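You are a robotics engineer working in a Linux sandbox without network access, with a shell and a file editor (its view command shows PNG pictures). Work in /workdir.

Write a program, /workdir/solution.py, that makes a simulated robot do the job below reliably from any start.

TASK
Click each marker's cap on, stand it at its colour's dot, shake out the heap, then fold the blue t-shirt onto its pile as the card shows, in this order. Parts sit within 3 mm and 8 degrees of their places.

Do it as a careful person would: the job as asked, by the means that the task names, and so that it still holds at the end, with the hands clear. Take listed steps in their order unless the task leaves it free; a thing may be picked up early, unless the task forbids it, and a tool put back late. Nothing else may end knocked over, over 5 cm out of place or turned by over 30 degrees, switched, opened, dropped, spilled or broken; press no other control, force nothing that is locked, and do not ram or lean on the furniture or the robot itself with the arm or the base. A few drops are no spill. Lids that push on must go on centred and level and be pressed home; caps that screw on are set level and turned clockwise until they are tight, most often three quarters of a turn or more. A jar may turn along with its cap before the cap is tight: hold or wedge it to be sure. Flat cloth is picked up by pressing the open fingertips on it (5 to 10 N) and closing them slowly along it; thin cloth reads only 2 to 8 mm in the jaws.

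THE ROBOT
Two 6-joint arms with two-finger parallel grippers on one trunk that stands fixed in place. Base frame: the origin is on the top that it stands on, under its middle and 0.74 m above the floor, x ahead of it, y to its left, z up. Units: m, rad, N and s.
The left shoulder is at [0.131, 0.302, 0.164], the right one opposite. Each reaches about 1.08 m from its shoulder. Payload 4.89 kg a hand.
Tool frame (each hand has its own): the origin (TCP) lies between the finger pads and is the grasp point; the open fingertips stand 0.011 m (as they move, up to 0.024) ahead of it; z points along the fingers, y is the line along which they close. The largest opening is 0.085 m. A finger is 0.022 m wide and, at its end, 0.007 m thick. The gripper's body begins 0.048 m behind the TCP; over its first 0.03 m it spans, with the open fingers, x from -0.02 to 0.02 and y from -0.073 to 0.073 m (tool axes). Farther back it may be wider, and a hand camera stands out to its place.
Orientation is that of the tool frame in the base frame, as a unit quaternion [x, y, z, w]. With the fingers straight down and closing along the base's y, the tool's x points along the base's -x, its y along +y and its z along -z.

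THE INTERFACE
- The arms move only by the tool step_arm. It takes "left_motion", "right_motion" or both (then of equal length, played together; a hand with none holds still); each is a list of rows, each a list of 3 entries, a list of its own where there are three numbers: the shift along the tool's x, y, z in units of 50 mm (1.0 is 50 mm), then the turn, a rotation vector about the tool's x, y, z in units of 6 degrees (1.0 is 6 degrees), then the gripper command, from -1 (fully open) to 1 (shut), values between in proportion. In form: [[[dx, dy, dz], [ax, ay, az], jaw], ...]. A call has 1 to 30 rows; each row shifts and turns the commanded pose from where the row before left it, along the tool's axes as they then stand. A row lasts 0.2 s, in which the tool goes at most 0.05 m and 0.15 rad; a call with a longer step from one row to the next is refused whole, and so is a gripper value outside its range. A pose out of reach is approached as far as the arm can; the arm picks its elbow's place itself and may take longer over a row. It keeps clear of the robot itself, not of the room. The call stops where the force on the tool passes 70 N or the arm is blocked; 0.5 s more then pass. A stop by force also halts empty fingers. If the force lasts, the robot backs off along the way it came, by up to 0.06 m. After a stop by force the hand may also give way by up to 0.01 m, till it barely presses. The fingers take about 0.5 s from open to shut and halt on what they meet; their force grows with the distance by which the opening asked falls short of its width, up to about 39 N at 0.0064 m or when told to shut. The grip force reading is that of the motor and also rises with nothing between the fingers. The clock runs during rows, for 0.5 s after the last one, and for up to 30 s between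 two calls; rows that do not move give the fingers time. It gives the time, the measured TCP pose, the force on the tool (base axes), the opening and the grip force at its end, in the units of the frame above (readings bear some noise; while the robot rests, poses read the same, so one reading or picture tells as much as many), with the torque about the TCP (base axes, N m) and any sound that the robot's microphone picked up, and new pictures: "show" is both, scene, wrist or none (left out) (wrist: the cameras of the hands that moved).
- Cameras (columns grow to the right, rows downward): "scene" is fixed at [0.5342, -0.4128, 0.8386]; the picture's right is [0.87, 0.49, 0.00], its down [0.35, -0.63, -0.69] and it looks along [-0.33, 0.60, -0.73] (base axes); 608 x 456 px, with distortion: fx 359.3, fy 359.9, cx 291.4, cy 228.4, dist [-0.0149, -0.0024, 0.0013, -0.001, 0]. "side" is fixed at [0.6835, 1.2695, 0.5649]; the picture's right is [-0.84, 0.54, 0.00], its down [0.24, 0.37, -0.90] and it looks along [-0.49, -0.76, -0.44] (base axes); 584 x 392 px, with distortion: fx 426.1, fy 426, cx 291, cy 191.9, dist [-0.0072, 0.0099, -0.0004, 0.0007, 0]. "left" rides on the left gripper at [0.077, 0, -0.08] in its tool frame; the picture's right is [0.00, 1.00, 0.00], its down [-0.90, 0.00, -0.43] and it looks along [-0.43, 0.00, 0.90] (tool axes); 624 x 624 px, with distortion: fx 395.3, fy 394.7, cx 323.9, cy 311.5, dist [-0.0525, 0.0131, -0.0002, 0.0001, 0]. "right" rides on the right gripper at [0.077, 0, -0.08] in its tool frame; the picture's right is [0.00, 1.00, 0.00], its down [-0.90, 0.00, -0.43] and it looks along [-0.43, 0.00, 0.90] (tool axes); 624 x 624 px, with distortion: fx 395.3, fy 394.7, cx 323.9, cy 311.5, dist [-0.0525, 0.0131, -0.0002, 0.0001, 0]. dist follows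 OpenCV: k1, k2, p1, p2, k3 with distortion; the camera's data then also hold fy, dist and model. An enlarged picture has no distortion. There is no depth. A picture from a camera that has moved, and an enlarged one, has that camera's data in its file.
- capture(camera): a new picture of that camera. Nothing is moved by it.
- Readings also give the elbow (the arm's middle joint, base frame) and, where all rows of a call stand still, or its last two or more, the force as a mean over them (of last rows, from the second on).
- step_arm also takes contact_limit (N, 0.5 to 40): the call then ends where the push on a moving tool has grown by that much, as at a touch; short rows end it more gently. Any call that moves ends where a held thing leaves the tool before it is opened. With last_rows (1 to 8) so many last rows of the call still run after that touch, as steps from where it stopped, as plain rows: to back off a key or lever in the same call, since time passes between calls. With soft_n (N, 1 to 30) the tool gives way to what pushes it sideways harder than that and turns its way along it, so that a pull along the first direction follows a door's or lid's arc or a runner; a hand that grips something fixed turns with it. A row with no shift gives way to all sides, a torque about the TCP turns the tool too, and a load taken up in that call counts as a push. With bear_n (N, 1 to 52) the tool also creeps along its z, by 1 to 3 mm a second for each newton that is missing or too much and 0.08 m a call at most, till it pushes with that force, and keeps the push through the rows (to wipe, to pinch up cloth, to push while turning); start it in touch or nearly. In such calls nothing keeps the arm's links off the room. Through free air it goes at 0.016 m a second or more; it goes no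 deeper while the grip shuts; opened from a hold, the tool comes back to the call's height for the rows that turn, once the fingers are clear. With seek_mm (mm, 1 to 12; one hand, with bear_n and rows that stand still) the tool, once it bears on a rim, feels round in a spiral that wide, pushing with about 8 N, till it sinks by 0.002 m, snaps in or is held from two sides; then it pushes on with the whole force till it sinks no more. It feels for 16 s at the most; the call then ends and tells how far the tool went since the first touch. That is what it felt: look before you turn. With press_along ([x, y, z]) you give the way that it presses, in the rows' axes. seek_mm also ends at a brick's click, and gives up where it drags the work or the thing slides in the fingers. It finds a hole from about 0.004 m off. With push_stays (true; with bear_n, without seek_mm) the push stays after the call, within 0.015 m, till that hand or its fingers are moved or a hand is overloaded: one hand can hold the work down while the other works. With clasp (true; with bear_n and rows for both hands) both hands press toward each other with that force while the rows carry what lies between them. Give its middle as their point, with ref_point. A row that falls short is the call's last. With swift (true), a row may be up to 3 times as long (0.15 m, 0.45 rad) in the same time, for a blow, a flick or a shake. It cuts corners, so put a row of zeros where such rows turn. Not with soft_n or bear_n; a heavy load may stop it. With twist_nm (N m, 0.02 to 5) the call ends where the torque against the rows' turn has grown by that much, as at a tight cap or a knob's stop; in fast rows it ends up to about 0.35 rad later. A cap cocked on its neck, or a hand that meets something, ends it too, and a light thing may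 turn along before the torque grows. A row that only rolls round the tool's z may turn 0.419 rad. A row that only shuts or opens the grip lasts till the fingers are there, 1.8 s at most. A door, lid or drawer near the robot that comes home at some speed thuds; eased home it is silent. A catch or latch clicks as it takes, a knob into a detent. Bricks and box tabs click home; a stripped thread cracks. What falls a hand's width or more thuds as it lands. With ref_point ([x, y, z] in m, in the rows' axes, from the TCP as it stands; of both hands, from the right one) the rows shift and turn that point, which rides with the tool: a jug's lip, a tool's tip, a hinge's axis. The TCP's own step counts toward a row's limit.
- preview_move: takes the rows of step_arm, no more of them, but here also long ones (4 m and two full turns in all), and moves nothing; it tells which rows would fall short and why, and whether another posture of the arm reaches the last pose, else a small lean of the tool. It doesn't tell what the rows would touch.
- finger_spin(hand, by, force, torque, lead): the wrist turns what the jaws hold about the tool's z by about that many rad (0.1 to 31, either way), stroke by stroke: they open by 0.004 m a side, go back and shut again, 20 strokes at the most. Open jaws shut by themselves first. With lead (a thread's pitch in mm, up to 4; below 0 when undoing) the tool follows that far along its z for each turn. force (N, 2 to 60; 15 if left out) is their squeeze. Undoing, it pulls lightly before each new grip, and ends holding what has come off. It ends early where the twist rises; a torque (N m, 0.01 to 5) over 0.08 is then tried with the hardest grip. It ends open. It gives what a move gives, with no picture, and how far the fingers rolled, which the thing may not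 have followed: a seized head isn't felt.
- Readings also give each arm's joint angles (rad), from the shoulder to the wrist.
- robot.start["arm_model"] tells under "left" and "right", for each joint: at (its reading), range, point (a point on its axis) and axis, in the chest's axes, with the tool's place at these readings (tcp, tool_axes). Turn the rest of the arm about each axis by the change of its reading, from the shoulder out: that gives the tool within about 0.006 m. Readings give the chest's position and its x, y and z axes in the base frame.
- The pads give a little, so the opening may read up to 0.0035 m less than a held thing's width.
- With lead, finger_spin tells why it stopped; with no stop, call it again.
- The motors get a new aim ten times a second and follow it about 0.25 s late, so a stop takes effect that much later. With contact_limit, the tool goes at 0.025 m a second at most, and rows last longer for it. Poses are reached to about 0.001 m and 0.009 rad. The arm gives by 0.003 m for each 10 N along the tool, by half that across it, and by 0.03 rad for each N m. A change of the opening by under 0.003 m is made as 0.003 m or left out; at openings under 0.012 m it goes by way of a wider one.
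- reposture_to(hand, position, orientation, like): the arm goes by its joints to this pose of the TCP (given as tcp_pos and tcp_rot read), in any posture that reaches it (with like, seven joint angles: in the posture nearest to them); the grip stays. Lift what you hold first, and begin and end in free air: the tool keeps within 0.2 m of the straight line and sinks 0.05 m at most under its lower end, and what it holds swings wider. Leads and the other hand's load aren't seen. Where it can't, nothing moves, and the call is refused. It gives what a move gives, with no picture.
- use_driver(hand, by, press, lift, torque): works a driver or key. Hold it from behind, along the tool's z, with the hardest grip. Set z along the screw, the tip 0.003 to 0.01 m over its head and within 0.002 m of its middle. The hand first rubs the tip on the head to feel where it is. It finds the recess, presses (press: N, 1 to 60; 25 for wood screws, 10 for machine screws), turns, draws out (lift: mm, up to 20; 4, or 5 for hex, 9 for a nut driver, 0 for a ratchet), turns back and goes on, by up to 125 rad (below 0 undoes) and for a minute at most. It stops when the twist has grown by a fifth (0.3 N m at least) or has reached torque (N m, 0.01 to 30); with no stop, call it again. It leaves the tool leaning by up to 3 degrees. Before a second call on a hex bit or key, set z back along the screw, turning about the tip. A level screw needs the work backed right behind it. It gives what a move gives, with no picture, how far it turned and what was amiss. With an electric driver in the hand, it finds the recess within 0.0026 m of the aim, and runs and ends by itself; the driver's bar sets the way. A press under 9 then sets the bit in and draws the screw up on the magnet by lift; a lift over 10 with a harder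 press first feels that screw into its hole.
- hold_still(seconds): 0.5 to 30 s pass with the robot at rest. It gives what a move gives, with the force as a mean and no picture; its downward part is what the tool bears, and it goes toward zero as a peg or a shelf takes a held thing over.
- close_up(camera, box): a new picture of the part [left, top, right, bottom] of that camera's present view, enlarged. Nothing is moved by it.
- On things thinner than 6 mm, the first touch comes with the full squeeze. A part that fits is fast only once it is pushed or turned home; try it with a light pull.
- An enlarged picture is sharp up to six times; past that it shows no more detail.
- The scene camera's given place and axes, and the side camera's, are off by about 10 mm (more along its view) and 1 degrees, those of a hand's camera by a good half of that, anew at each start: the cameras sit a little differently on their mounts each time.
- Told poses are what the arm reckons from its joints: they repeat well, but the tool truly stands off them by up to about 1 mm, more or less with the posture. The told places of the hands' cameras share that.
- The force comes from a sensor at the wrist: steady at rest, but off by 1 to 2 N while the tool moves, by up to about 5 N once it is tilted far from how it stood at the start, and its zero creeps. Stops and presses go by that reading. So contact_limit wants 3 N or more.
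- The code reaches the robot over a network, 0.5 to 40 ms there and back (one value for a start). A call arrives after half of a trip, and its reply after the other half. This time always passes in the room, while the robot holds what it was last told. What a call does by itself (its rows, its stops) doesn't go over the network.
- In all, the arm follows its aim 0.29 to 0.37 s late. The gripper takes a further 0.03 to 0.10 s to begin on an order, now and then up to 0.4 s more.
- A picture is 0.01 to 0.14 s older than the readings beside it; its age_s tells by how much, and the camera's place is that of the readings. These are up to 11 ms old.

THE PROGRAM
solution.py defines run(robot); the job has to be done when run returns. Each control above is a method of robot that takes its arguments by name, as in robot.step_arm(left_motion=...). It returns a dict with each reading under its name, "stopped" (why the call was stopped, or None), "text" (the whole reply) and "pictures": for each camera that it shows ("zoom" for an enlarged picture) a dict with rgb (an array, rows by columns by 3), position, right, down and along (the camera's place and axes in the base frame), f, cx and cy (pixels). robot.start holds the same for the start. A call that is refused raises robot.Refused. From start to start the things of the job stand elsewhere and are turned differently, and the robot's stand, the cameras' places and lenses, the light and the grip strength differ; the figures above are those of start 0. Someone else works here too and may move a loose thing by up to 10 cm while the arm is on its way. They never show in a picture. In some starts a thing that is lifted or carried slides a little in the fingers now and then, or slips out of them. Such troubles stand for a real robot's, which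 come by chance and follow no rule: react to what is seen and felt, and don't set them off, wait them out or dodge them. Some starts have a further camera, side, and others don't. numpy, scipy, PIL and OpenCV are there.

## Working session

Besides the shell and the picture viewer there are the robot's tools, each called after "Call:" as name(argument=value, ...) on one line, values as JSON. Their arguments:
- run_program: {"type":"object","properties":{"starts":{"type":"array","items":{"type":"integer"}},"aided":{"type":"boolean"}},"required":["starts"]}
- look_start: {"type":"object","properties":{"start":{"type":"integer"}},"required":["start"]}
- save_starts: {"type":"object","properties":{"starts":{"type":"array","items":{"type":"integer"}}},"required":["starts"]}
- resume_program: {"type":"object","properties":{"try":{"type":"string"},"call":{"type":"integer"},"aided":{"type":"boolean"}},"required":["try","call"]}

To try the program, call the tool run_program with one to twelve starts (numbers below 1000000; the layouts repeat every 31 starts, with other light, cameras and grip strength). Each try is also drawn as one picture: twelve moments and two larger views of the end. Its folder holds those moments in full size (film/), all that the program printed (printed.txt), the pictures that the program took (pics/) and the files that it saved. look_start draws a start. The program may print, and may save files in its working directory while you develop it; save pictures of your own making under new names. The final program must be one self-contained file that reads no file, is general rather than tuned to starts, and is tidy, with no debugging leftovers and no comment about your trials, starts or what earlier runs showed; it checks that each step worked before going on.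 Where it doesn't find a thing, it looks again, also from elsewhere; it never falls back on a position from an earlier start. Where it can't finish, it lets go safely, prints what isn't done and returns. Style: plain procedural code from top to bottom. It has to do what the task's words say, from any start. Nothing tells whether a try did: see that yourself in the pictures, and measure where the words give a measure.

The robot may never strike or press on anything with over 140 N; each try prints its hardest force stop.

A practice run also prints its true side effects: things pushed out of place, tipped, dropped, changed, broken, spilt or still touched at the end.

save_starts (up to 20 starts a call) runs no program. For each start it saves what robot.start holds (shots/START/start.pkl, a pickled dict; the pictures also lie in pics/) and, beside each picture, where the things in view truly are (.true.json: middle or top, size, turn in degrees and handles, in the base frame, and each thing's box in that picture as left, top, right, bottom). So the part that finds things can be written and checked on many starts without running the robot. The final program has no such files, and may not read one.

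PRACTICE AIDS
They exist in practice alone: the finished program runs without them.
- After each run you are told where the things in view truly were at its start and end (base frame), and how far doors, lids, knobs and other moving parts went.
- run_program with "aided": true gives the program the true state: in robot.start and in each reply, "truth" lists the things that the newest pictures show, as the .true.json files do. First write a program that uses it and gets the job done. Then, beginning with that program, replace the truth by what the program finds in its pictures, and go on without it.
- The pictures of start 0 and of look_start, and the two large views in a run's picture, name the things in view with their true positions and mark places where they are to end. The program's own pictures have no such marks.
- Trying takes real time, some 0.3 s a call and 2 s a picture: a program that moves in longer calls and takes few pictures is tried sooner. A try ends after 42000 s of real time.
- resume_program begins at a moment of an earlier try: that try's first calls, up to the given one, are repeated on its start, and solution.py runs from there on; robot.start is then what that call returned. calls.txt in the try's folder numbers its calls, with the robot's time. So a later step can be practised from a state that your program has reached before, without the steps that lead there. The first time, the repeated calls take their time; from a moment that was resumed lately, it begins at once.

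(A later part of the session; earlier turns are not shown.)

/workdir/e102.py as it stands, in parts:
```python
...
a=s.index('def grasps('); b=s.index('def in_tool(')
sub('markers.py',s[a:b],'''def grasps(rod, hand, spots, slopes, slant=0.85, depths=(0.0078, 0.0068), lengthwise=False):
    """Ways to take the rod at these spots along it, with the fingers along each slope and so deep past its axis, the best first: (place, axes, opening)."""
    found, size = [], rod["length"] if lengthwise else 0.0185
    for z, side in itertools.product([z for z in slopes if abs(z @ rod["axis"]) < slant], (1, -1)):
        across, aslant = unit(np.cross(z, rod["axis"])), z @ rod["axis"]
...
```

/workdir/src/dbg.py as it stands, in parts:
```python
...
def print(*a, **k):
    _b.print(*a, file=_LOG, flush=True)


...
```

View /workdir/tmp/a.png

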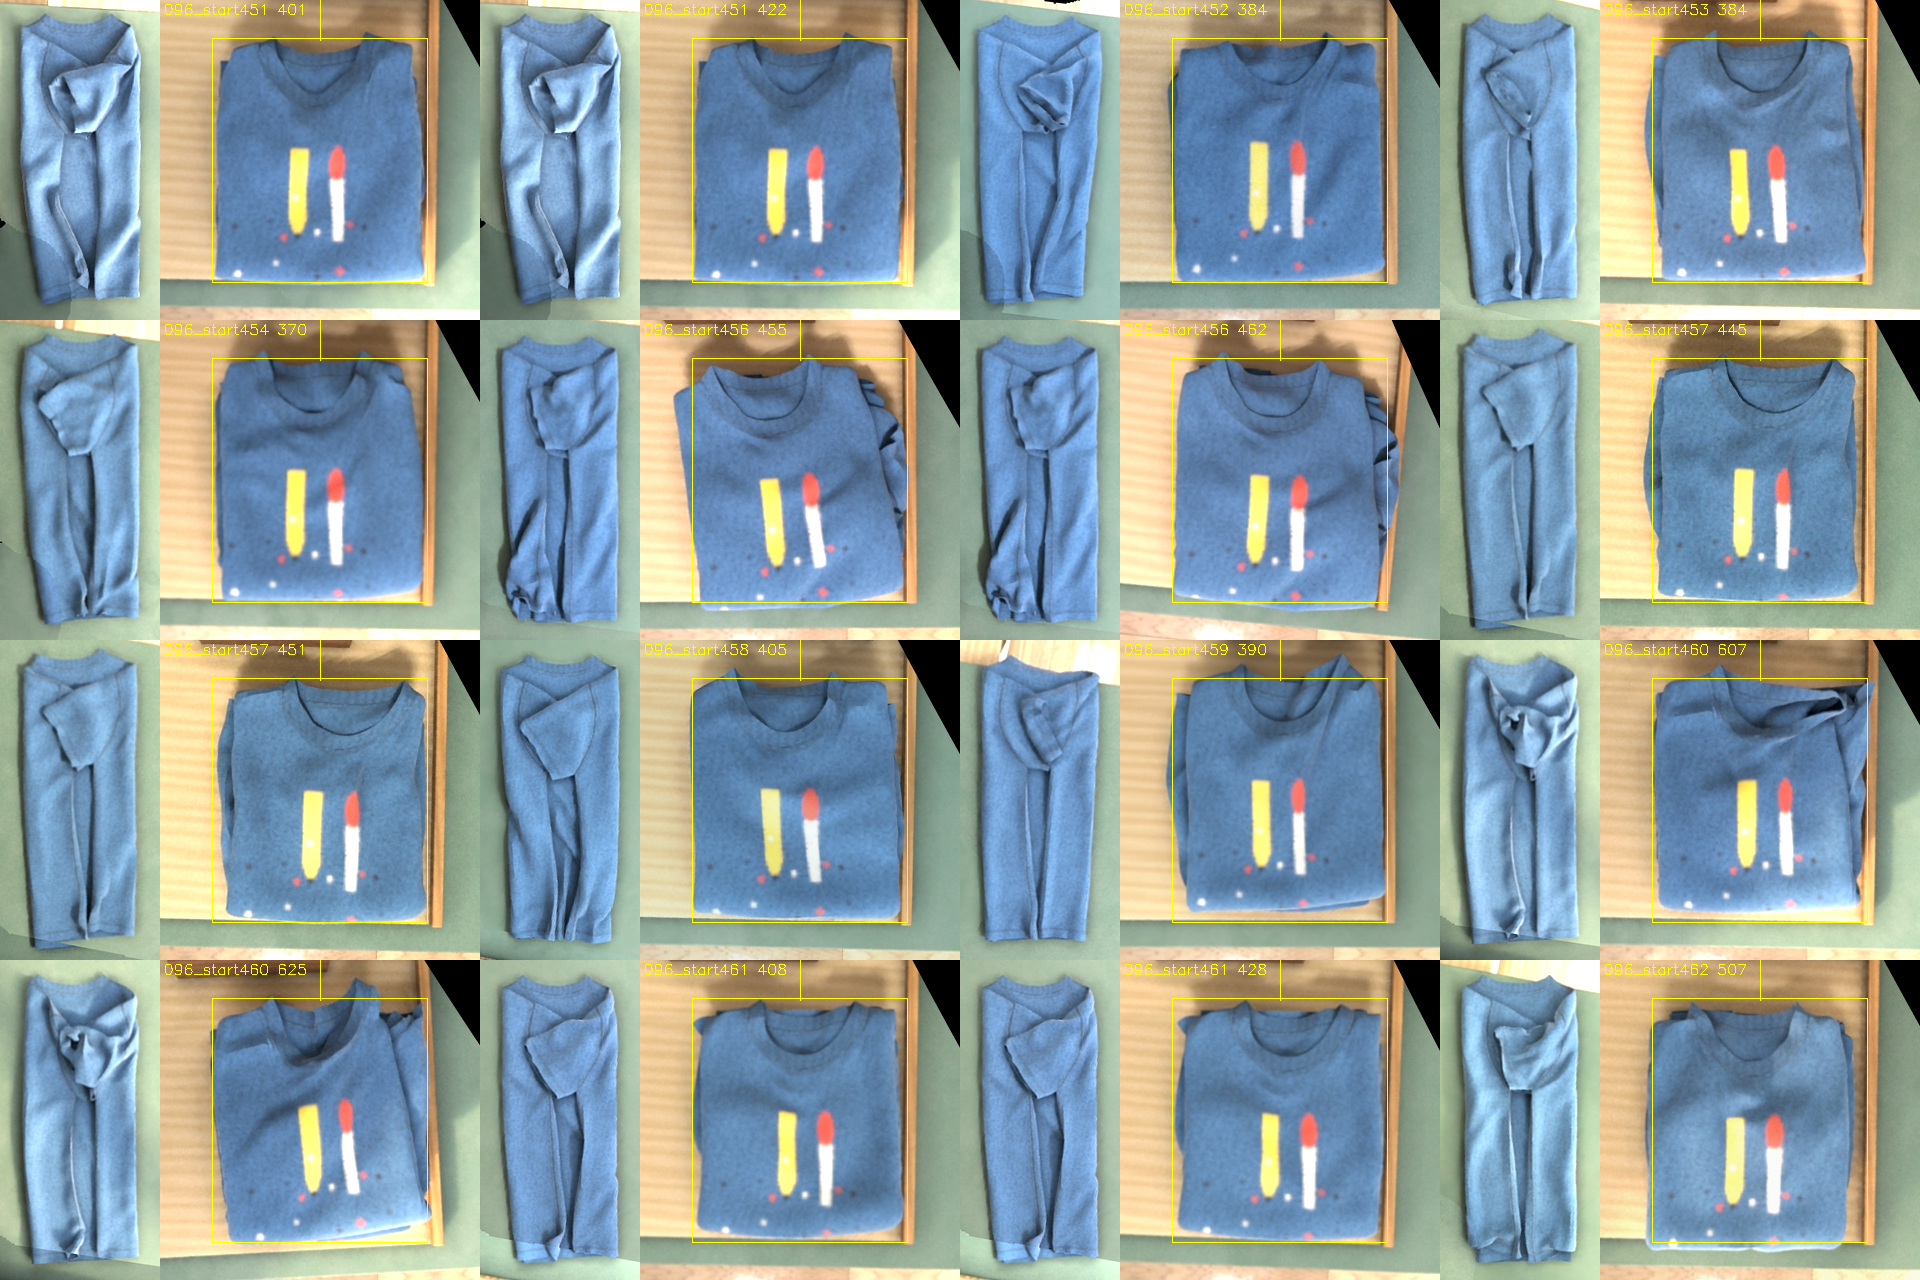

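View /workdir/runs/096_start455/film.png

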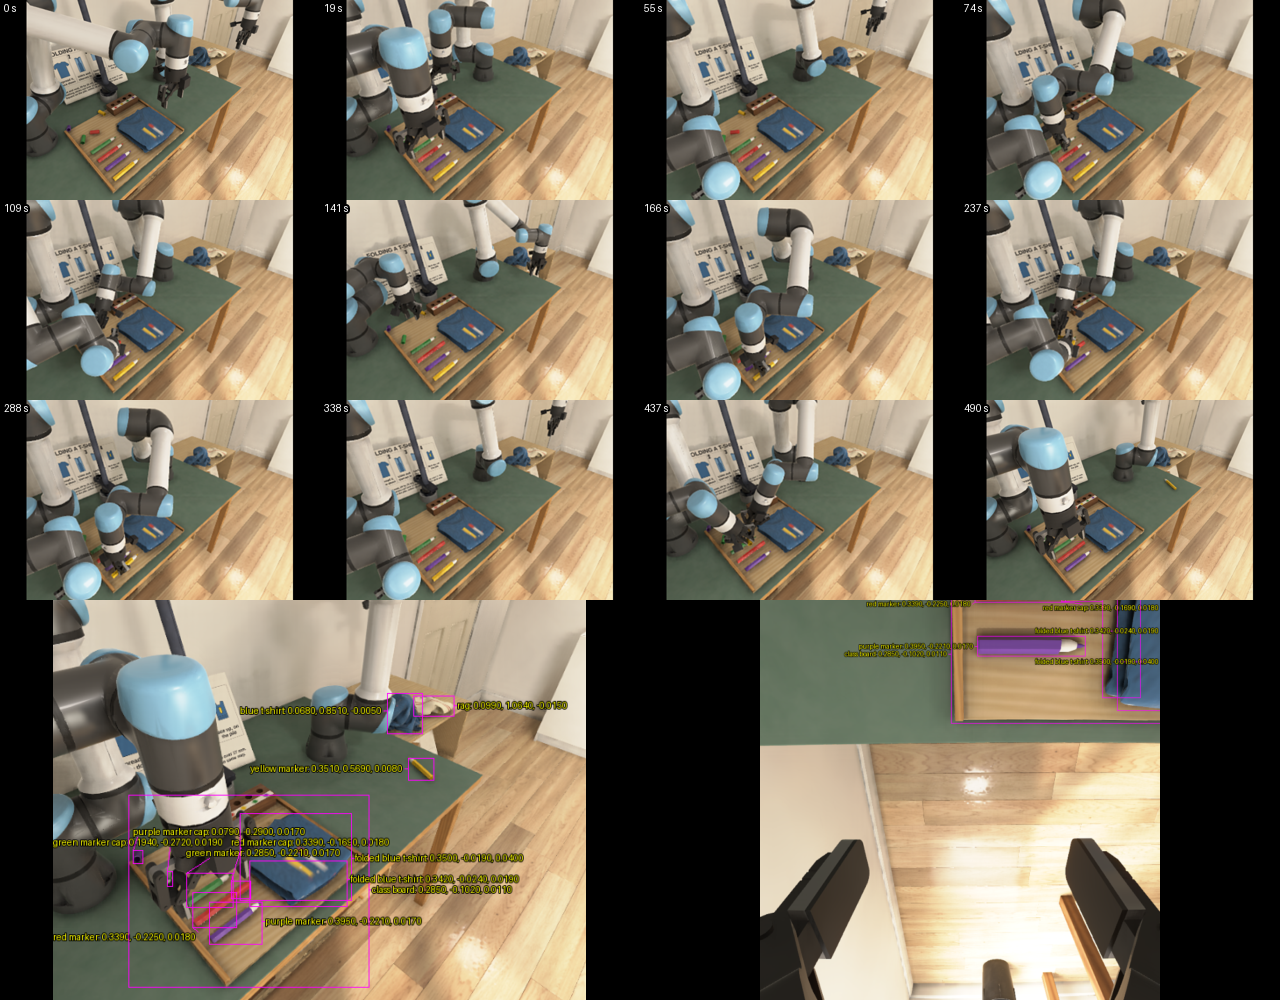

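```bash
cd /workdir && cat src/markers.py
```

```text
DOTS = vec(0.1475, 0.108, BLOCK_TOP)


def lookout(hand, target, distance, headings, other=None, tilts=(8, 18, 28, 40, 55, 70)):
    """The steepest pose with room from which the hand's camera sees the target."""
    for tilt, heading in itertools.product(tilts, headings):
        p, R = aim(target, tool(heading, tilt), distance)
        if room(hand, p, R, other) > 0.015:
            return p, R, OPEN
    raise Stuck("there is no room to look")


def add_view(views, target, distance, heading, tilt):
    """Adds the right hand's view of the target from about this heading and tilt."""
    travel("right", *lookout("right", target, distance, heading + np.array([0, -20, 20, -40]), None, (tilt, tilt + 15)), high=0.12)
    views.append(snap("right"))


def park(hand):
    travel(hand, *PARK[hand], high=0.12)


def step_aside(hand):
    places = {"left": (vec(0.36, 0.58, 0.09), tool(150, 0)), "right": (vec(0.40, -0.30, 0.09) + S["shift"], tool(180, 35))}
    travel(hand, *places[hand], high=0.085)


def grip(hand, width):
    go({hand: (*pose(hand), width)})


def place_room(middle):
    """Sets where the board and the table are, from the middle of the dots."""
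    S["shift"] = at(middle - DOTS, 0)
    S["table"] = np.array([[-0.33, -0.63], [0.52, 0.80]]) + S["shift"][:2]


def set_up_cameras():
    """Finds the marker block and measures, from its dots, how both hand cameras sit."""
    park("left")
    for place in [(0.42, -0.03, 0.40), (0.36, 0.10, 0.34), (0.40, -0.12, 0.34)]:
        travel("right", vec(*place), tool(180, 24))
        views = [snap("right")]
        dots = find_dots(views[0])
        if len(dots) == len(COLOURS):
            break
    else:
        raise Stuck("the marker block's dots aren't found")
    middle = on_level(views[0], list(dots.values()), BLOCK_TOP).mean(0)
    place_room(middle)
    for hand, turn, start in (("right", 1, 180), ("left", -1, 155)):
        for heading, tilt, distance, across in [(0, 12, 0.30, 0), (0, 45, 0.22, 0), (-55, 30, 0.21, 0.15), (5, 28, 0.24, -0.3)]:
            p, R = aim(middle, tool(start + turn * heading, tilt), distance, across, 0.1)
            if room(hand, p, R) > 0.005:
                travel(hand, p, R)
                views.append(snap(hand))
        park(hand)
    if fit_mounts(views) > 1.5:
        raise Stuck("the views of the dots don't agree")
    place_room(dots_middle())


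def dots_middle():
    return np.mean(list(S["dots"].values()), axis=0)


def along_block():
    ordered = sorted(S["dots"].values(), key=lambda p: p[1])
    return unit(at(ordered[-1] - ordered[0], 0))


def hole_of(colour):
    return at(S["dots"][colour] + 0.0283 * np.cross(Z, along_block()), BLOCK_TOP)


def find_block():
    """Measures anew where the dots are, from two near views that agree."""
    target, found = dots_middle(), []
    for heading, tilt, distance in [(180, 12, 0.30), (180, 45, 0.22), (150, 30, 0.22), (180, 30, 0.38), (200, 35, 0.24), (170, 25, 0.24)]:
        views = []
        dots = find_dots(views[0]) if attempt(add_view, views, target, distance, heading, tilt) else {}
        if len(dots) == len(COLOURS):
            found.append(on_level(views[0], [dots[c] for c in COLOURS], BLOCK_TOP))
            target = found[-1].mean(0)
        if len(found) > 1 and np.abs(found[-1] - found[-2]).max() < 0.003:
            print("block", (np.mean(found[-2:], axis=0) - list(S["dots"].values()))[[0, 3], :2].ravel() * 1000, np.abs(found[-1] - found[-2]).max())  #D
            S["dots"] = dict(zip(COLOURS, np.mean(found[-2:], axis=0)))
            S["block moved"] = at(dots_middle() - DOTS - S["shift"], 0)
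            return carry_standing()
    raise Stuck("the marker block's dots aren't found")


def slide_block(moved):
    """Slides the block by its near end till it stands so far from where it was at first."""
    for _ in range(3):
        if np.linalg.norm(moved - S["block moved"]) < 0.006:
            return
        along = along_block()
        R = tool(math.atan2(along[1], along[0]) / DEG + 180, -35)
        p = dots_middle() - 0.072 * along + 0.0205 * np.cross(Z, along) - 0.024 * Z - 0.008 * R[:, 2]
        travel("right", p - 0.06 * R[:, 2], R, OPEN, high=0.10)
        if not go(right=(p, R), step=0.01, contact_limit=5)["stopped"]:
            grip("right", 0.064)
            go(right=(p + moved - S["block moved"], R), step=0.005, contact_limit=12)
            say("slid")  #D
            grip("right", OPEN)
        go(right=(pose("right")[0] - 0.07 * R[:, 2], R))
        S["dots"] = {c: spot + at(pose("right")[0] + 0.07 * R[:, 2] - p, 0) for c, spot in S["dots"].items()}
        carry_standing()
        find_block()
    raise Stuck("the marker block doesn't slide")


def standing_rod(colour):
    return {"colour": colour, "kind": "standing", "length": LENGTHS["capped"], "centre": at(hole_of(colour), 0.088), "axis": Z}


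def carry_standing():
    S["rods"].update({(colour, kind): standing_rod(colour) for colour, kind in S["rods"] if kind == "standing"})


def clear_the_shoulder():
    """Slides the block away if the left shoulder would sweep through markers that stand in it."""
    x, y, _ = max(map(hole_of, COLOURS), key=lambda p: p[1]) - ARM_BASE * [1, -1, 1]
    slide_block(S["block moved"] - max(0, y + math.sqrt(max(0.252 ** 2 - x ** 2, 0))) * vec(-0.1, 1, 0))


def known(colour):
    kinds = {kind for c, kind in S["rods"] if c == colour}
    return bool(kinds & {"capped", "standing"}) or kinds == {"cap", "marker"}


def survey():
    """Looks over the board, then farther and from more sides, till every marker and cap is found."""
    ways = [(0.33, -0.10, 0.36, 180, 22), (0.15, -0.12, 0.33, 180, 10), (0.30, -0.12, 0.30, 215, 38), (0.15, -0.12, 0.30, 140, 35),
            (0.05, -0.04, 0.30, 140, 12), (0.05, -0.04, 0.34, 200, 30), (0.05, -0.17, 0.30, 190, 30), (0.05, -0.02, 0.30, 100, 25),
            (0.30, -0.28, 0.35, 200, 15), (0.30, -0.28, 0.35, 150, 40), (0.35, 0.15, 0.35, 140, 15), (0.35, 0.15, 0.35, 190, 40),
            (0.20, 0.08, 0.33, 90, 8), (0.12, 0.18, 0.38, 130, 20), (-0.12, -0.12, 0.42, 170, 35), (-0.12, 0.0, 0.42, 130, 30)]
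    views, standing = [], {key: rod for key, rod in S["rods"].items() if rod["kind"] == "standing"}
    park("left")
    for k, (x, y, *way) in enumerate(ways):
        attempt(add_view, views, vec(x, y, 0.02) + S["shift"], *(way + S["dice"].normal(size=3) * [0.01, 6, 3]))
        if k >= 3 and k % 2:
            S["rods"] = standing | find_rods(views, [c for c in COLOURS if (c, "standing") not in standing])
            if all(map(known, COLOURS)):
                break
    keep("survey", views)  #D
    print("survey", len(views), *[f"\n   {key} {r['centre']} {r['axis']} {r.get('miss', 0):.4f} {r.get('level')}" for key, r in S["rods"].items()])  #D


def hover_over(p, R):
    return p - 0.045 * R[..., 2] + 0.03 * Z, R


def onto(rod, z):
    """The way in which fingers that point along z come onto the rod."""
    return unit(z - (z @ at(rod["axis"], 0)) * at(rod["axis"], 0))


def slopes_of(tilts, every=20):
    """Directions for the fingers: straight down, and with each tilt toward all sides."""
    return [-Z] + [tool(heading, tilt)[:, 2] for tilt in tilts for heading in range(0, 360, every)]


def grasps(rod, hand, spots, slopes, slant=0.85, depths=(0.0078, 0.0068), lengthwise=False):
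    """Ways to take the rod at these spots along it, with the fingers along each slope and so deep past its axis, the best first: (place, axes, opening)."""
    found, size = [], rod["length"] if lengthwise else 0.0185
    for z, side in itertools.product([z for z in slopes if abs(z @ rod["axis"]) < slant], (1, -1)):
        across, aslant = unit(np.cross(z, rod["axis"])), z @ rod["axis"]
        R, coming = frame(z, side * (rod["axis"] if lengthwise else across)), np.outer([0, 0.008, 0.016], onto(rod, z))
        points = rod["centre"] + np.outer(spots, across if lengthwise else rod["axis"])
        poses = [(q, R) for p in points - 0.017 * z for q in (p, p - 0.028 * onto(rod, z), hover_over(p, R)[0])]
        for spot, point, free in zip(spots, points, room(hand, *stacked(poses)).reshape(-1, 3).min(1)):
            for depth, gap in itertools.product(depths if free > max(0.006 - 0.0006 * S["failures"], 0.002) else (), (0.008, 0.003)):
                past = 0.0036 + (depth - 0.0036 - 0.0074 * abs(aslant)) / math.sqrt(1 - aslant ** 2)
                p, overlaps = point - (tip_ahead(size) - past) * z, (rod["length"] / 2 - 0.010) * abs(aslant) + spot * aslant + past > 0
                if overlaps and min(clutter(*hand_balls(p - coming, R, w), but=[(rod["colour"], rod["kind"])]).min() for w in (size, size + 2 * gap)) > 0.001:
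                    merit = min(free, 0.03) / 3 + depth + 0.7 * gap - 0.008 * z[2] - 0.015 * aslant ** 2 - (0.3 + 0.4 * lengthwise) * abs(spot - spots[0])
                    found.append((merit + 0.002 * S["failures"] * S["dice"].random(), p, R, size + 2 * gap))
                    break
    return [way[1:] for way in sorted(found, key=lambda way: -way[0])]


def in_tool(rod, p, R):
    """The rod as it sits between the fingers of a tool at this pose."""
    return dict(rod, centre=R.T @ (rod["centre"] - p) * [1, 0, 1], axis=R.T @ rod["axis"])


def holding(held, centre, axis, roll=0.0):
    """The tool pose that gives the held rod this middle and axis, with the fingers rolled by so much from their steepest."""
    mine = frame(held["axis"], Z if abs(held["axis"][2]) < 0.99 else X)
    R = spin(axis, roll * DEG) @ frame(axis, -Z if abs(axis[2]) < 0.99 else X) @ mine.T
    return centre - R @ held["centre"], R


def check_hold(*hands):
    if any(opening(hand) < 0.01 for hand in hands):
        raise Stuck("a cap or marker isn't in the fingers")


def pick(hand, rod, p, R, width):
    """Looks at the rod once more from just above, takes it and lifts it."""
    travel(hand, *hover_over(p, R), max(width, 0.04), high=0.10)
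    views = [snap(hand)]
    seen = refit(views[0], rod) or (rod if "miss" in rod and S["failures"] % 2 else None)
    if seen is None:
        keep("lost", views)  #D
        raise Stuck("a cap or marker is no longer where it was")
    turn = spin(Z, math.atan2(np.cross(rod["axis"], seen["axis"])[2], rod["axis"] @ seen["axis"]))
    p, R = seen["centre"] + turn @ (p - rod["centre"]), turn @ R
    print("pick", hand, rod["colour"], rod["kind"], "moved", seen["centre"] - rod["centre"], "z", R[:, 2], "x", R[:, 0], width, S["last"]["time"])  #D
    ready = {hand: (p - 0.028 * onto(seen, R[:, 2]), R, width), "rows": 3}
    go(ready)
    if go({hand: (p, R), "step": 0.005}, contact_limit=5)["stopped"] and np.linalg.norm(pose(hand)[0] - p) > 0.003 + 0.001 * S["failures"]:
        go(ready, {hand: hover_over(p, R)})
        raise Stuck("the fingers met something on their way down")
    grip(hand, 0.0)
    p, R = pose(hand)
    S["held"][hand] = in_tool(seen, p, R) | {"from": seen["centre"]}
    del S["rods"][rod["colour"], rod["kind"]]
    go({hand: (p + 0.015 * Z, R), "step": 0.008}, {hand: hover_over(p, R)})
    say("lifted")  #D
    check_hold(hand)


def lay_down(hand):
    """Puts the held rod down flat where there is room: a marker in the row of markers, a cap between that and the robot."""
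    held, best = S["held"][hand], (-np.inf,)
    if held["kind"] == "cap":
        spots = itertools.product((0.15, 0.19, 0.23), (-0.16, -0.13, -0.10, -0.07), range(0, 360, 45))
    else:
        spots = itertools.product(np.linspace(0.175, 0.45, 41), [held["length"] / 2 - 0.19], [90])
    for x, y, angle in spots:
        rod = {key: held[key] for key in ("colour", "kind", "length")} | {"centre": vec(x, y, 0.0192) + S["shift"], "axis": flat(angle * DEG), "level": True}
        p, R = holding(held, rod["centre"], rod["axis"])
        centres = np.linspace(ends(rod)[0], ends(rod)[1] + 0.03 * rod["axis"] * (rod["kind"] == "marker"), 8)
        if min(clutter(centres + 0.004 * Z, np.full(8, 0.0095)), clutter(*hand_balls(p + 0.003 * Z, R, opening(hand) + 0.012))) > 0:
            wide = min([np.linalg.norm(r["centre"] - centres, axis=1).min() for r in S["rods"].values()] + [0.055])
            free = min(room(hand, p, R), room(hand, at(hover_over(p, R)[0], 0.11), R))
            merit = wide + min(free, 0.03) + min(np.linalg.norm((rod["centre"] - ARM_BASE)[:2]), 0.31) / 2 - 0.05 * abs(x + S["shift"][0] - held["from"][0])
            if free > 0.008:
                best = max(best, (merit + 0.005 * S["failures"] * S["dice"].random(), p, R, rod), key=lambda b: b[0])
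    if len(best) == 1:
        raise Stuck("there is no room to put a thing down")
    _, p, R, rod = best
    travel(hand, p + 0.025 * Z, R, high=0.085)
    go({hand: (p - 0.002 * Z, R), "step": 0.004}, contact_limit=3)
    print("laid", rod["centre"], rod["axis"], pose(hand)[0] - p)  #D
    grip(hand, opening(hand) + 0.014)
    del S["held"][hand]
    S["rods"][rod["colour"], rod["kind"]] = dict(rod, centre=at(rod["centre"], 0.018))
    go({hand: (pose(hand)[0] - 0.03 * R[:, 2], R)}, {hand: (at(hover_over(p, R)[0], 0.11), R)})
    step_aside(hand)


def shifts_of(rod):
    """The shifts along and across the rod that nothing blocks, each with the space that it would gain."""
    but, along, body = [(rod["colour"], rod["kind"])], unit(at(rod["axis"], 0)), np.linspace(*ends(rod), 8)
    for shift in np.outer([0.07, -0.07], along).tolist() + np.outer([0.018, -0.018], np.cross(Z, along)).tolist():
        places = np.linspace(body, body + shift, 8)
        beside, above = clutter(places + 0.002 * Z, 0.004, but), clutter(places[:, :, None] + 0.02 * Z, 0, but).mean(1)
        if beside.min() > min(beside[0], 0) - 0.001 and places[-1, :, 0].max() < max(body[:, 0].max(), S["table"][1, 0] - 0.05):
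            yield np.array(shift), above[-1] - above[0]


def make_room(rod):
    """Presses on a rod that the fingers can't get around, or on one that lies against it, and draws it to where there is more space."""
    best, body = (-np.inf,), np.linspace(*ends(rod), 12)
    near = {key: r for key, r in S["rods"].items() if r["kind"] != "standing" and apart(np.linspace(*ends(r), 12), body, 0.033) < 0}
    for key, shift, gain in [(key, *found) for key in near for found in shifts_of(near[key])]:
        for heading, tilt in itertools.product(range(0, 360, 15), range(-50, 51, 10)):
            R, axis = tool(heading, tilt), near[key]["axis"]
            p = fingers_at(near[key]["centre"] - 0.11 * (shift @ axis) * axis + RADIUS * Z, R)
            poses = stacked([hover_over(p, R), (p, R), (p + shift / 2, R), (p + shift, R), hover_over(p + shift, R)])
            free = min(room("right", *poses).min(), clutter(*hand_balls(*poses, 0.0), but=list(near)).min() + 0.008, 0.025)
            merit = free + 2 * gain + 0.1 * np.linalg.norm(shift) - 0.0001 * abs(tilt) * max(abs(R[:, 1] @ axis), 1 - abs(unit(shift) @ axis))
            if free > 0.008:
                best = max(best, (merit + 0.003 * S["dice"].random(), key, p, R, shift), key=lambda b: b[0])
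    if len(best) == 1:
        raise Stuck(f"the {rod['colour']} {rod['kind']} can't be reached")
    _, key, p, R, shift = best
    print("drag", key, best[0], R[:, 2], R[:, 1], shift)  #D
    S["drag"] = key, shift  #D
    travel("right", *hover_over(p, R), 0.0, high=0.10)
    go(right=(p + 0.012 * Z, R))
    go(right=(p + 0.001 * Z, R), step=0.004)
    del S["rods"][key]
    go({"right": pose("right"), "rows": 3}, {"right": (pose("right")[0] + shift, R), "step": 0.004}, bear_n=4)
    say("dragged")  #D
    go({"right": (pose("right")[0] + 0.008 * Z, R), "step": 0.003}, {"right": hover_over(*pose("right"))})


def move_into_the_open(rod):
    """Puts a rod that lies awkwardly where it is easier to take."""
    for hand in ("right", "left"):
        ways = grasps(rod, hand, np.array([0, 4, -4, 7, -7, 10, -10, 14, -14]) / 1000, slopes_of(range(8, 57, 8), 12), depths=(0.0078, 0.0068, 0.0055, 0.0043, 0.003))[:1]
        if rod["kind"] == "cap" and rod["axis"][2] == 0:
            slopes = [spin(rod["axis"], tilt * DEG) @ -Z for tilt in range(-50, 51, 5)]
            ways += grasps(rod, hand, np.array([0, 5, -5, 8, -8, 11, -11, 13, -13]) / 1000, slopes, depths=(0.0078, 0.0068, 0.004, 0.002), lengthwise=True)[:1]
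        for p, R, width in sorted(ways, key=lambda way: leeway(hand, route(hand, pose(hand), [hover_over(*way[:2])]), None).min() < -0.04):
            if free_way(hand, pose(hand), (*hover_over(p, R), max(width, 0.04)), pose(OTHER[hand]), 0.10):
                pick(hand, rod, p, R, width)
                return lay_down(hand)
    make_room(rod)


def meeting(cap, marker):
    """How the left hand brings the marker and the right one the cap together: the room that they have, the marker's way and the two poses."""
    joint, best = vec(0.34, -0.11, 0.085) + S["shift"], (-np.inf,)
    for heading, mine, theirs in itertools.product(range(150, 391, 30), (-45, -25, 0, 25, 45), (-45, -25, 0, 25, 45)):
        way = flat(heading * DEG)
        a, b = holding(marker, joint - 0.05 * way, way, mine), holding(cap, joint + 0.021 * way, -way, theirs)
        free = min(room("left", *a, b), room("right", *b, a), 0.04) - 0.0001 * (abs(mine) + abs(theirs))
        if free > best[0]:
            (c, r), (d, s) = hand_balls(*a, 0.03), hand_balls(*b, 0.04)
            free = min(free, apart(c, d, r[:, None] + s), 3 * clutter(c, r), 3 * clutter(d, s), 2 * room("left", *a),
                       *(room("right", b[0] + back, b[1], a) for back in (0.06 * way, -0.04 * b[1][:, 2])))
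            best = max(best, (free, way, a, b), key=lambda m: m[0])
    print("meeting", best[0], best[1], best[2][1][:, 2], best[3][1][:, 2])  #D
    if best[0] < 0.002:
        raise Stuck("the hands have no room to meet")
    return best[1:]


def mouth_side(cap):
    """1 if the held cap's axis points to its mouth, else -1: the end that faces the camera is either a plain disc or a ring."""
    v, (p, R) = snap("right"), pose("right")
    centre, axis = p + R @ cap["centre"], R @ cap["axis"]
    side = 1 if axis @ (v["place"] - centre) > 0 else -1
    keep("mouth", [dict(v, centre=centre, axis=side * axis)])  #D
    for beyond in np.linspace(0.017, 0.025, 9):
        end = centre + side * axis * beyond
        disc = sample(v, np.vstack([ring(end, axis, r) for r in (0.002, 0.004, 0.0055, 0.007)]))
        past = sample(v, ring(end + side * axis * 0.003, axis, RADIUS))
        if tinted(disc, cap["colour"]).mean() > 0.95 and tinted(past, cap["colour"]).mean() < 0.7 and np.log(disc.max(1) + 6).std() < 0.06:
            print("mouth away")  #D
            return -side
    print("mouth near")  #D
    return side


def feel_for_hole(way, push, wide):
    call("step_arm", right_motion=[[[0, 0, 0], [0, 0, 0], 1.0]] * 3, bear_n=push, seek_mm=wide, press_along=(pose("right")[1].T @ way).tolist())


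def push_together():
    """Puts the held cap over the held marker's tip and pushes till it clicks. False if the tip meets the cap's closed end."""
    way, a, (p, R) = meeting(S["held"]["right"], S["held"]["left"])

    def short():
        return (pose("right")[0] - p - pose("left")[0] + a[0]) @ way

    travel("left", *a, high=0.085)
    p = p + V.get("off", 0) * unit(np.cross(way, S["dice"].normal(size=3)))  #D
    travel("right", p + 0.048 * way, R, high=0.085)
    S["heard"], before = "", 1
    for limit in (30, 40, 50, 50):
        go(right=(pose("right")[0] - (short() + 0.004) * way, R), step=0.004, contact_limit=4)
        print("short by", round(short(), 4), force("right") @ way)  #D
        for step in np.linspace(0.002, 0.004, 10):
            if "snap" not in S["heard"] and abs(short()) < 0.009 and force("right") @ way < limit:
                go(right=(pose("right")[0] - step * way, R))
        check_hold(*HANDS)
        print("heard", S["heard"], round(force("right") @ way), round(short(), 4))  #D
        if "snap" in S["heard"]:
            return True
        if abs(short()) > max(before - 0.003, 0.009):
            break
        before = short()
        feel_for_hole(-way, 8, 3)
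        print("felt", round(short(), 4), (pose("right")[0] - p - short() * way) * 1000, S["last"]["time"])  #D
    say("no click")  #D
    go({"right": (pose("right")[0] + 0.02 * way, R), "step": 0.006}, {"right": (p + 0.06 * way, R), "step": 0.012})
    step_aside("right")
    return False


def cap_grasps(colour):
    cap = S["rods"][colour, "cap"]
    return grasps(cap, "right", (0, 0.006, -0.006), slopes_of((15, 30, 45, 57)), 0.4) * cap["level"]


def click_cap(colour):
    """Takes the cap in the right hand and the marker in the left, clicks them together and lays the marker back."""
    step_aside("right")
    for_cap, cap, marker = cap_grasps(colour), S["rods"].pop((colour, "cap")), S["rods"][colour, "marker"]
    for_marker = grasps(marker, "left", (-0.018,), slopes_of([15]), 0.3) * marker["level"]
    S["rods"][colour, "cap"] = cap
    for rod, ways in [(cap, for_cap), (marker, for_marker)]:
        if not ways:
            return move_into_the_open(rod)
    pick("right", cap, *for_cap[0])
    S["held"]["right"]["axis"] *= mouth_side(S["held"]["right"])
    step_aside("right")
    pick("left", marker, *for_marker[0])
    if not push_together():
        S["held"]["right"]["axis"] *= -1
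        if not push_together():
            raise Stuck(f"the {colour} cap doesn't click on")
    held = S["held"]["left"]
    S["held"] = {"left": dict(held, kind="capped", length=LENGTHS["capped"], centre=held["centre"] + 0.021 * held["axis"])}
    grip("right", 0.035)
    p, R = pose("right")
    go(right=(p - 0.04 * R[:, 2], R))
    step_aside("right")
    lay_down("left")


def stands(colour):
    """Whether a picture shows the marker, with its cap, upright in its hole."""
    for heading, tilt in [(180, 50), (160, 60), (200, 45)]:
        views = []
        if attempt(add_view, views, at(hole_of(colour), 0.10), 0.26, heading, tilt):
            share = tinted(sample(views[0], hole_of(colour) + np.linspace(0.005, 0.105, 40)[:, None] * Z), colour).mean()
            print("stands", colour, share, *[(t["centre"], t.get("tilt")) for t in views[0].get("truth") or [] if t["name"] in (colour + " marker", "marker block")], hole_of(colour))  #D
            if share > 0.75:
                return True
    return False


def stand(colour):
    """Takes the capped marker aslant, turns it upright and lowers it into the hole at its dot."""
    travel("left", *ASIDE, high=0.12)
    clear_the_shoulder()
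    rod, hole, front, best = S["rods"][colour, "capped"], hole_of(colour), np.cross(along_block(), Z), (0.005,)
    slopes = [unit(-Z - math.tan(tilt * DEG) * rod["axis"]) for tilt in (10, 20, 30)]
    for rank, way in enumerate(grasps(rod, "right", (0.015, 0.0), slopes) * rod["level"]):
        for roll in range(0, 360, 15):
            q, Q = holding(in_tool(rod, *way[:2]), standing_rod(colour)["centre"], Z, roll)
            poses = stacked([(q, Q), (q + 0.06 * Z, Q), (q + 0.07 * Z + 0.13 * front, Q), (q + 0.05 * front, Q)])
            free = min(room("right", *poses).min(), 3 * clutter(*hand_balls(*poses, 0.028)).min(), 0.03)
            best = max(best, (free - 0.02 * (1 + unit(at(Q[:, 2], 0)) @ front) - 0.0003 * rank, way, roll), key=lambda b: b[0])
    if len(best) == 1:
        return move_into_the_open(rod)
    print("stand", colour, best[0], best[2])  #D
    pick("right", rod, *best[1])
    p, R = holding(S["held"]["right"], hole + rod["length"] / 2 * Z, Z, best[2])
    travel("right", at(pose("right")[0], 0.17), pose("right")[1])
    travel("right", p + 0.04 * Z + 0.13 * front, R)
    v = snap("right")
    keep("carry", [v])  #D
    moves = [np.linalg.norm(on_level(v, pixel, BLOCK_TOP) - S["dots"][c]) for c, pixel in find_dots(v).items()]
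    print("dots", np.array(moves))  #D
    if moves and np.median(moves) > 0.0045 + 0.001 * S["failures"]:
        raise Stuck("the marker block has been moved")
    go({"right": (p + 0.025 * Z, R)}, {"right": (p + 0.012 * Z, R), "step": 0.01})
    for limit, wide in [(4, 0), (7, 0), (5, 3), (5, 6)]:
        if wide:
            feel_for_hole(-Z, 5, wide)
        go(right=(at(pose("right")[0], p[2] - 0.045), R), step=0.004, contact_limit=limit)
        check_hold("right")
        print("sunk", p - pose("right")[0], force("right"))  #D
        if pose("right")[0][2] < p[2] - 0.024:
            break
    else:
        go({"right": (at(pose("right")[0], p[2] + 0.04), R), "step": 0.01}, {"right": (p + 0.04 * Z + 0.13 * front, R)})
        raise Stuck(f"the {colour} marker doesn't go into its hole")
    grip("right", 0.028)
    del S["held"]["right"]
    q = pose("right")[0] - 0.04 * unit(at(R[:, 2], 0))
    go({"right": (q, R), "step": 0.015}, {"right": (at(q + 0.05 * front, 0.17), R)})
    S["rods"][colour, "standing"] = standing_rod(colour)
    if wide:
        find_block()
    if not stands(colour):
        del S["rods"][colour, "standing"]
        raise Stuck(f"the {colour} marker doesn't stand in its hole")


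def put_rods_down():
    """Lays down whatever the hands still hold, and looks anew where everything is."""
    for _ in range(4):
        for hand in ("right", "left"):
            if hand not in S["held"] or opening(hand) < 0.01:
                S["held"].pop(hand, None)
                attempt(grip, hand, max(0.035, opening(hand)))
            attempt(step_aside, hand)
        if all([attempt(lay_down, hand) for hand in list(S["held"])]):
            survey()
            return find_block()
    raise Stuck("a cap or marker can't be put down")


def loose_markers():
    return [colour for colour in COLOURS if (colour, "standing") not in S["rods"]]


def place_markers():
    """Caps all markers, then stands them up. A colour with which that fails waits till the others have had their turn."""
    failures = dict.fromkeys(COLOURS, 0)
    for _ in range(60):
        if not loose_markers() or max(failures.values()) > 11 or S["held"]:
            return
        if not all(map(known, COLOURS)):
            survey()
        failures = {c: count + 3 * (not known(c)) for c, count in failures.items()}
        bare = [c for c in loose_markers() if (c, "capped") not in S["rods"]]
        if bare:
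            order = sorted(filter(known, bare), key=lambda c: (not cap_grasps(c), -S["rods"][c, "cap"]["centre"][0]))
        else:
            order = sorted(loose_markers(), key=lambda c: -S["dots"][c][1])
        if order:
            colour = min(order, key=lambda c: failures[c] // 3)
            S["failures"] = failures[colour]
            if not attempt(click_cap if bare else stand, colour):
                attempt(put_rods_down)
            failures[colour] = (failures[colour] + 1) * ((colour, "capped" if bare else "standing") not in S["rods"])
```

```bash
cd /workdir && head -3 runs/096_start455/calls.txt | cut -c1-300; sed -n 40,210p runs/096_start455/calls.txt | cut -c1-150; ls runs/096_start455/pics | grep png | tr '\n' ' '
```

```text
1 1.4 s step_arm
2 2.9 s step_arm
3 2.9 s capture
40 73.8 s step_arm
41 73.8 s capture
42 75.3 s step_arm
43 77.2 s step_arm
44 78.3 s step_arm
45 79.8 s step_arm
46 83.2 s step_arm
47 85.3 s step_arm
48 88.1 s step_arm
49 109.2 s step_arm
50 110.3 s step_arm
51 111.2 s step_arm
52 112.1 s step_arm
53 113.0 s step_arm
54 114.0 s step_arm
55 114.9 s step_arm
56 115.8 s step_arm
57 116.9 s step_arm
58 117.8 s step_arm
59 119.9 s step_arm
60 122.9 s step_arm
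61 125.0 s step_arm
62 126.2 s step_arm
63 127.3 s step_arm
64 131.6 s step_arm
65 133.4 s step_arm
66 140.6 s step_arm
67 143.6 s step_arm
68 143.6 s capture
69 145.0 s step_arm
70 146.9 s step_arm
71 148.0 s step_arm
72 150.5 s step_arm
73 150.5 s capture
74 157.4 s step_arm
75 160.1 s step_arm
76 164.8 s step_arm
77 164.8 s capture
78 166.3 s step_arm
79 168.2 s step_arm
80 169.3 s step_arm
81 170.8 s step_arm
82 176.9 s step_arm
83 180.3 s step_arm
84 182.3 s step_arm
85 199.8 s step_arm
86 200.9 s step_arm
87 202.8 s step_arm
88 205.3 s step_arm
89 212.1 s step_arm
90 214.3 s step_arm
91 216.2 s step_arm
92 236.9 s step_arm
93 238.7 s step_arm
94 239.6 s step_arm
95 240.5 s step_arm
96 252.1 s step_arm
97 255.6 s step_arm
98 256.6 s step_arm
99 257.5 s step_arm
100 258.4 s step_arm
101 260.9 s step_arm
102 263.0 s step_arm
103 263.9 s step_arm
104 270.3 s step_arm
105 274.6 s step_arm
106 276.8 s step_arm
107 277.9 s step_arm
108 279.0 s step_arm
109 282.7 s step_arm
110 287.5 s step_arm
111 290.0 s step_arm
112 291.1 s step_arm
113 292.2 s step_arm
114 296.6 s step_arm
115 298.8 s step_arm
116 300.9 s step_arm
117 300.9 s capture
118 303.0 s step_arm
119 303.0 s capture
120 305.8 s step_arm
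121 305.8 s capture
122 308.7 s step_arm
123 308.7 s capture
124 316.7 s step_arm
125 316.7 s capture
126 318.9 s step_arm
127 318.9 s capture
128 322.8 s step_arm
129 328.0 s step_arm
130 328.0 s capture
131 329.4 s step_arm
132 331.3 s step_arm
133 332.6 s step_arm
134 334.1 s step_arm
135 334.1 s capture
136 338.5 s step_arm
137 344.4 s step_arm
138 344.4 s capture
139 346.8 s step_arm
140 348.7 s step_arm
141 349.8 s step_arm
142 351.3 s step_arm
143 353.9 s step_arm
144 357.1 s step_arm
145 360.5 s step_arm
146 361.4 s step_arm
147 362.3 s step_arm
148 363.2 s step_arm
149 364.4 s step_arm
150 365.3 s step_arm
151 366.2 s step_arm
152 367.2 s step_arm
153 384.1 s step_arm
154 385.2 s step_arm
155 386.1 s step_arm
156 387.0 s step_arm
157 388.0 s step_arm
158 388.9 s step_arm
159 389.8 s step_arm
160 390.7 s step_arm
161 391.6 s step_arm
162 392.6 s step_arm
163 393.5 s step_arm
164 394.4 s step_arm
165 397.1 s step_arm
166 400.2 s step_arm
167 404.1 s step_arm
168 409.8 s step_arm
169 413.1 s step_arm
170 414.1 s step_arm
171 415.0 s step_arm
172 415.9 s step_arm
173 416.8 s step_arm
174 417.7 s step_arm
175 418.6 s step_arm
176 419.5 s step_arm
177 420.4 s step_arm
178 437.3 s step_arm
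179 438.9 s step_arm
180 439.8 s step_arm
181 442.3 s step_arm
182 448.0 s step_arm
183 448.9 s step_arm
184 452.9 s step_arm
185 457.0 s step_arm
186 459.3 s step_arm
187 460.5 s step_arm
188 461.6 s step_arm
189 465.3 s step_arm
190 467.0 s step_arm
191 467.9 s step_arm
192 468.8 s step_arm
193 469.8 s step_arm
194 470.7 s step_arm
195 471.6 s step_arm
196 472.6 s step_arm
197 473.5 s step_arm
198 474.4 s step_arm
199 479.2 s step_arm
200 481.3 s step_arm
201 481.3 s capture
202 483.5 s step_arm
203 483.5 s capture
204 485.9 s step_arm
205 487.7 s step_arm
206 490.2 s step_arm
000_left.png 000_right.png 000_scene.png 000_side.png 003_right.png 006_right.png 008_right.png 010_right.png 013_right.png 017_left.png 019_left.png 021_left.png 024_left.png 029_right.png 031_right.png 034_right.png 036_right.png 040_right.png 046_right.png 051_left.png 085_right.png 091_right.png 096_left.png 144_right.png 147_right.png 149_right.png 151_right.png 153_right.png 155_right.png 159_right.png 164_right.png 168_left.png 236_right.png 238_right.png 
```

```bash
cd /workdir && python - <<'EOF'
import cv2,numpy as np
d='runs/096_start455/'
ims=[cv2.imread(d+'pics/'+n+'.png') for n in ['085_right','091_right','096_left','159_right','164_right','168_left']]
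cv2.imwrite('tmp/a.png',np.vstack([np.hstack(ims[:3]),np.hstack(ims[3:])]))
import glob
fs=sorted(glob.glob(d+'film/*')); print(fs)
ims=[cv2.imread(f) for f in fs]; print([i.shape for i in ims])
cv2.imwrite('tmp/b.png',np.hstack([cv2.resize(ims[k][200:380,80:300],None,fx=3,fy=3,interpolation=cv2.INTER_CUBIC) for k in (4,7,10)]))
EOF
cat src/m1.py; cat dev.sh
```

```text
['runs/096_start455/film/00_0s.png', 'runs/096_start455/film/01_19s.png', 'runs/096_start455/film/02_55s.png', 'runs/096_start455/film/03_74s.png', 'runs/096_start455/film/04_109s.png', 'runs/096_start455/film/05_141s.png', 'runs/096_start455/film/06_166s.png', 'runs/096_start455/film/07_237s.png', 'runs/096_start455/film/08_288s.png', 'runs/096_start455/film/09_338s.png', 'runs/096_start455/film/10_437s.png', 'runs/096_start455/film/11_490s.png']
[(400, 640, 3), (400, 640, 3), (400, 640, 3), (400, 640, 3), (400, 640, 3), (400, 640, 3), (400, 640, 3), (400, 640, 3), (400, 640, 3), (400, 640, 3), (400, 640, 3), (400, 640, 3)]


def run(robot):
    global V
    begin(robot)
    V = {"off": 0.0015 * (START in (5, 8, 28, 29))}
    def job():
        set_up_cameras()
        place_markers()
        travel("left", *ASIDE, high=0.12)
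        slide_block(np.zeros(3))
        print("RESULT", [c for c in COLOURS if not stands(c)], S["last"]["time"])
    guarded(job)
./mk.sh base.py kin.py cam.py dbg.py rods.py markers.py cloth.py see.py shirt.py ${1:-main.py}
```

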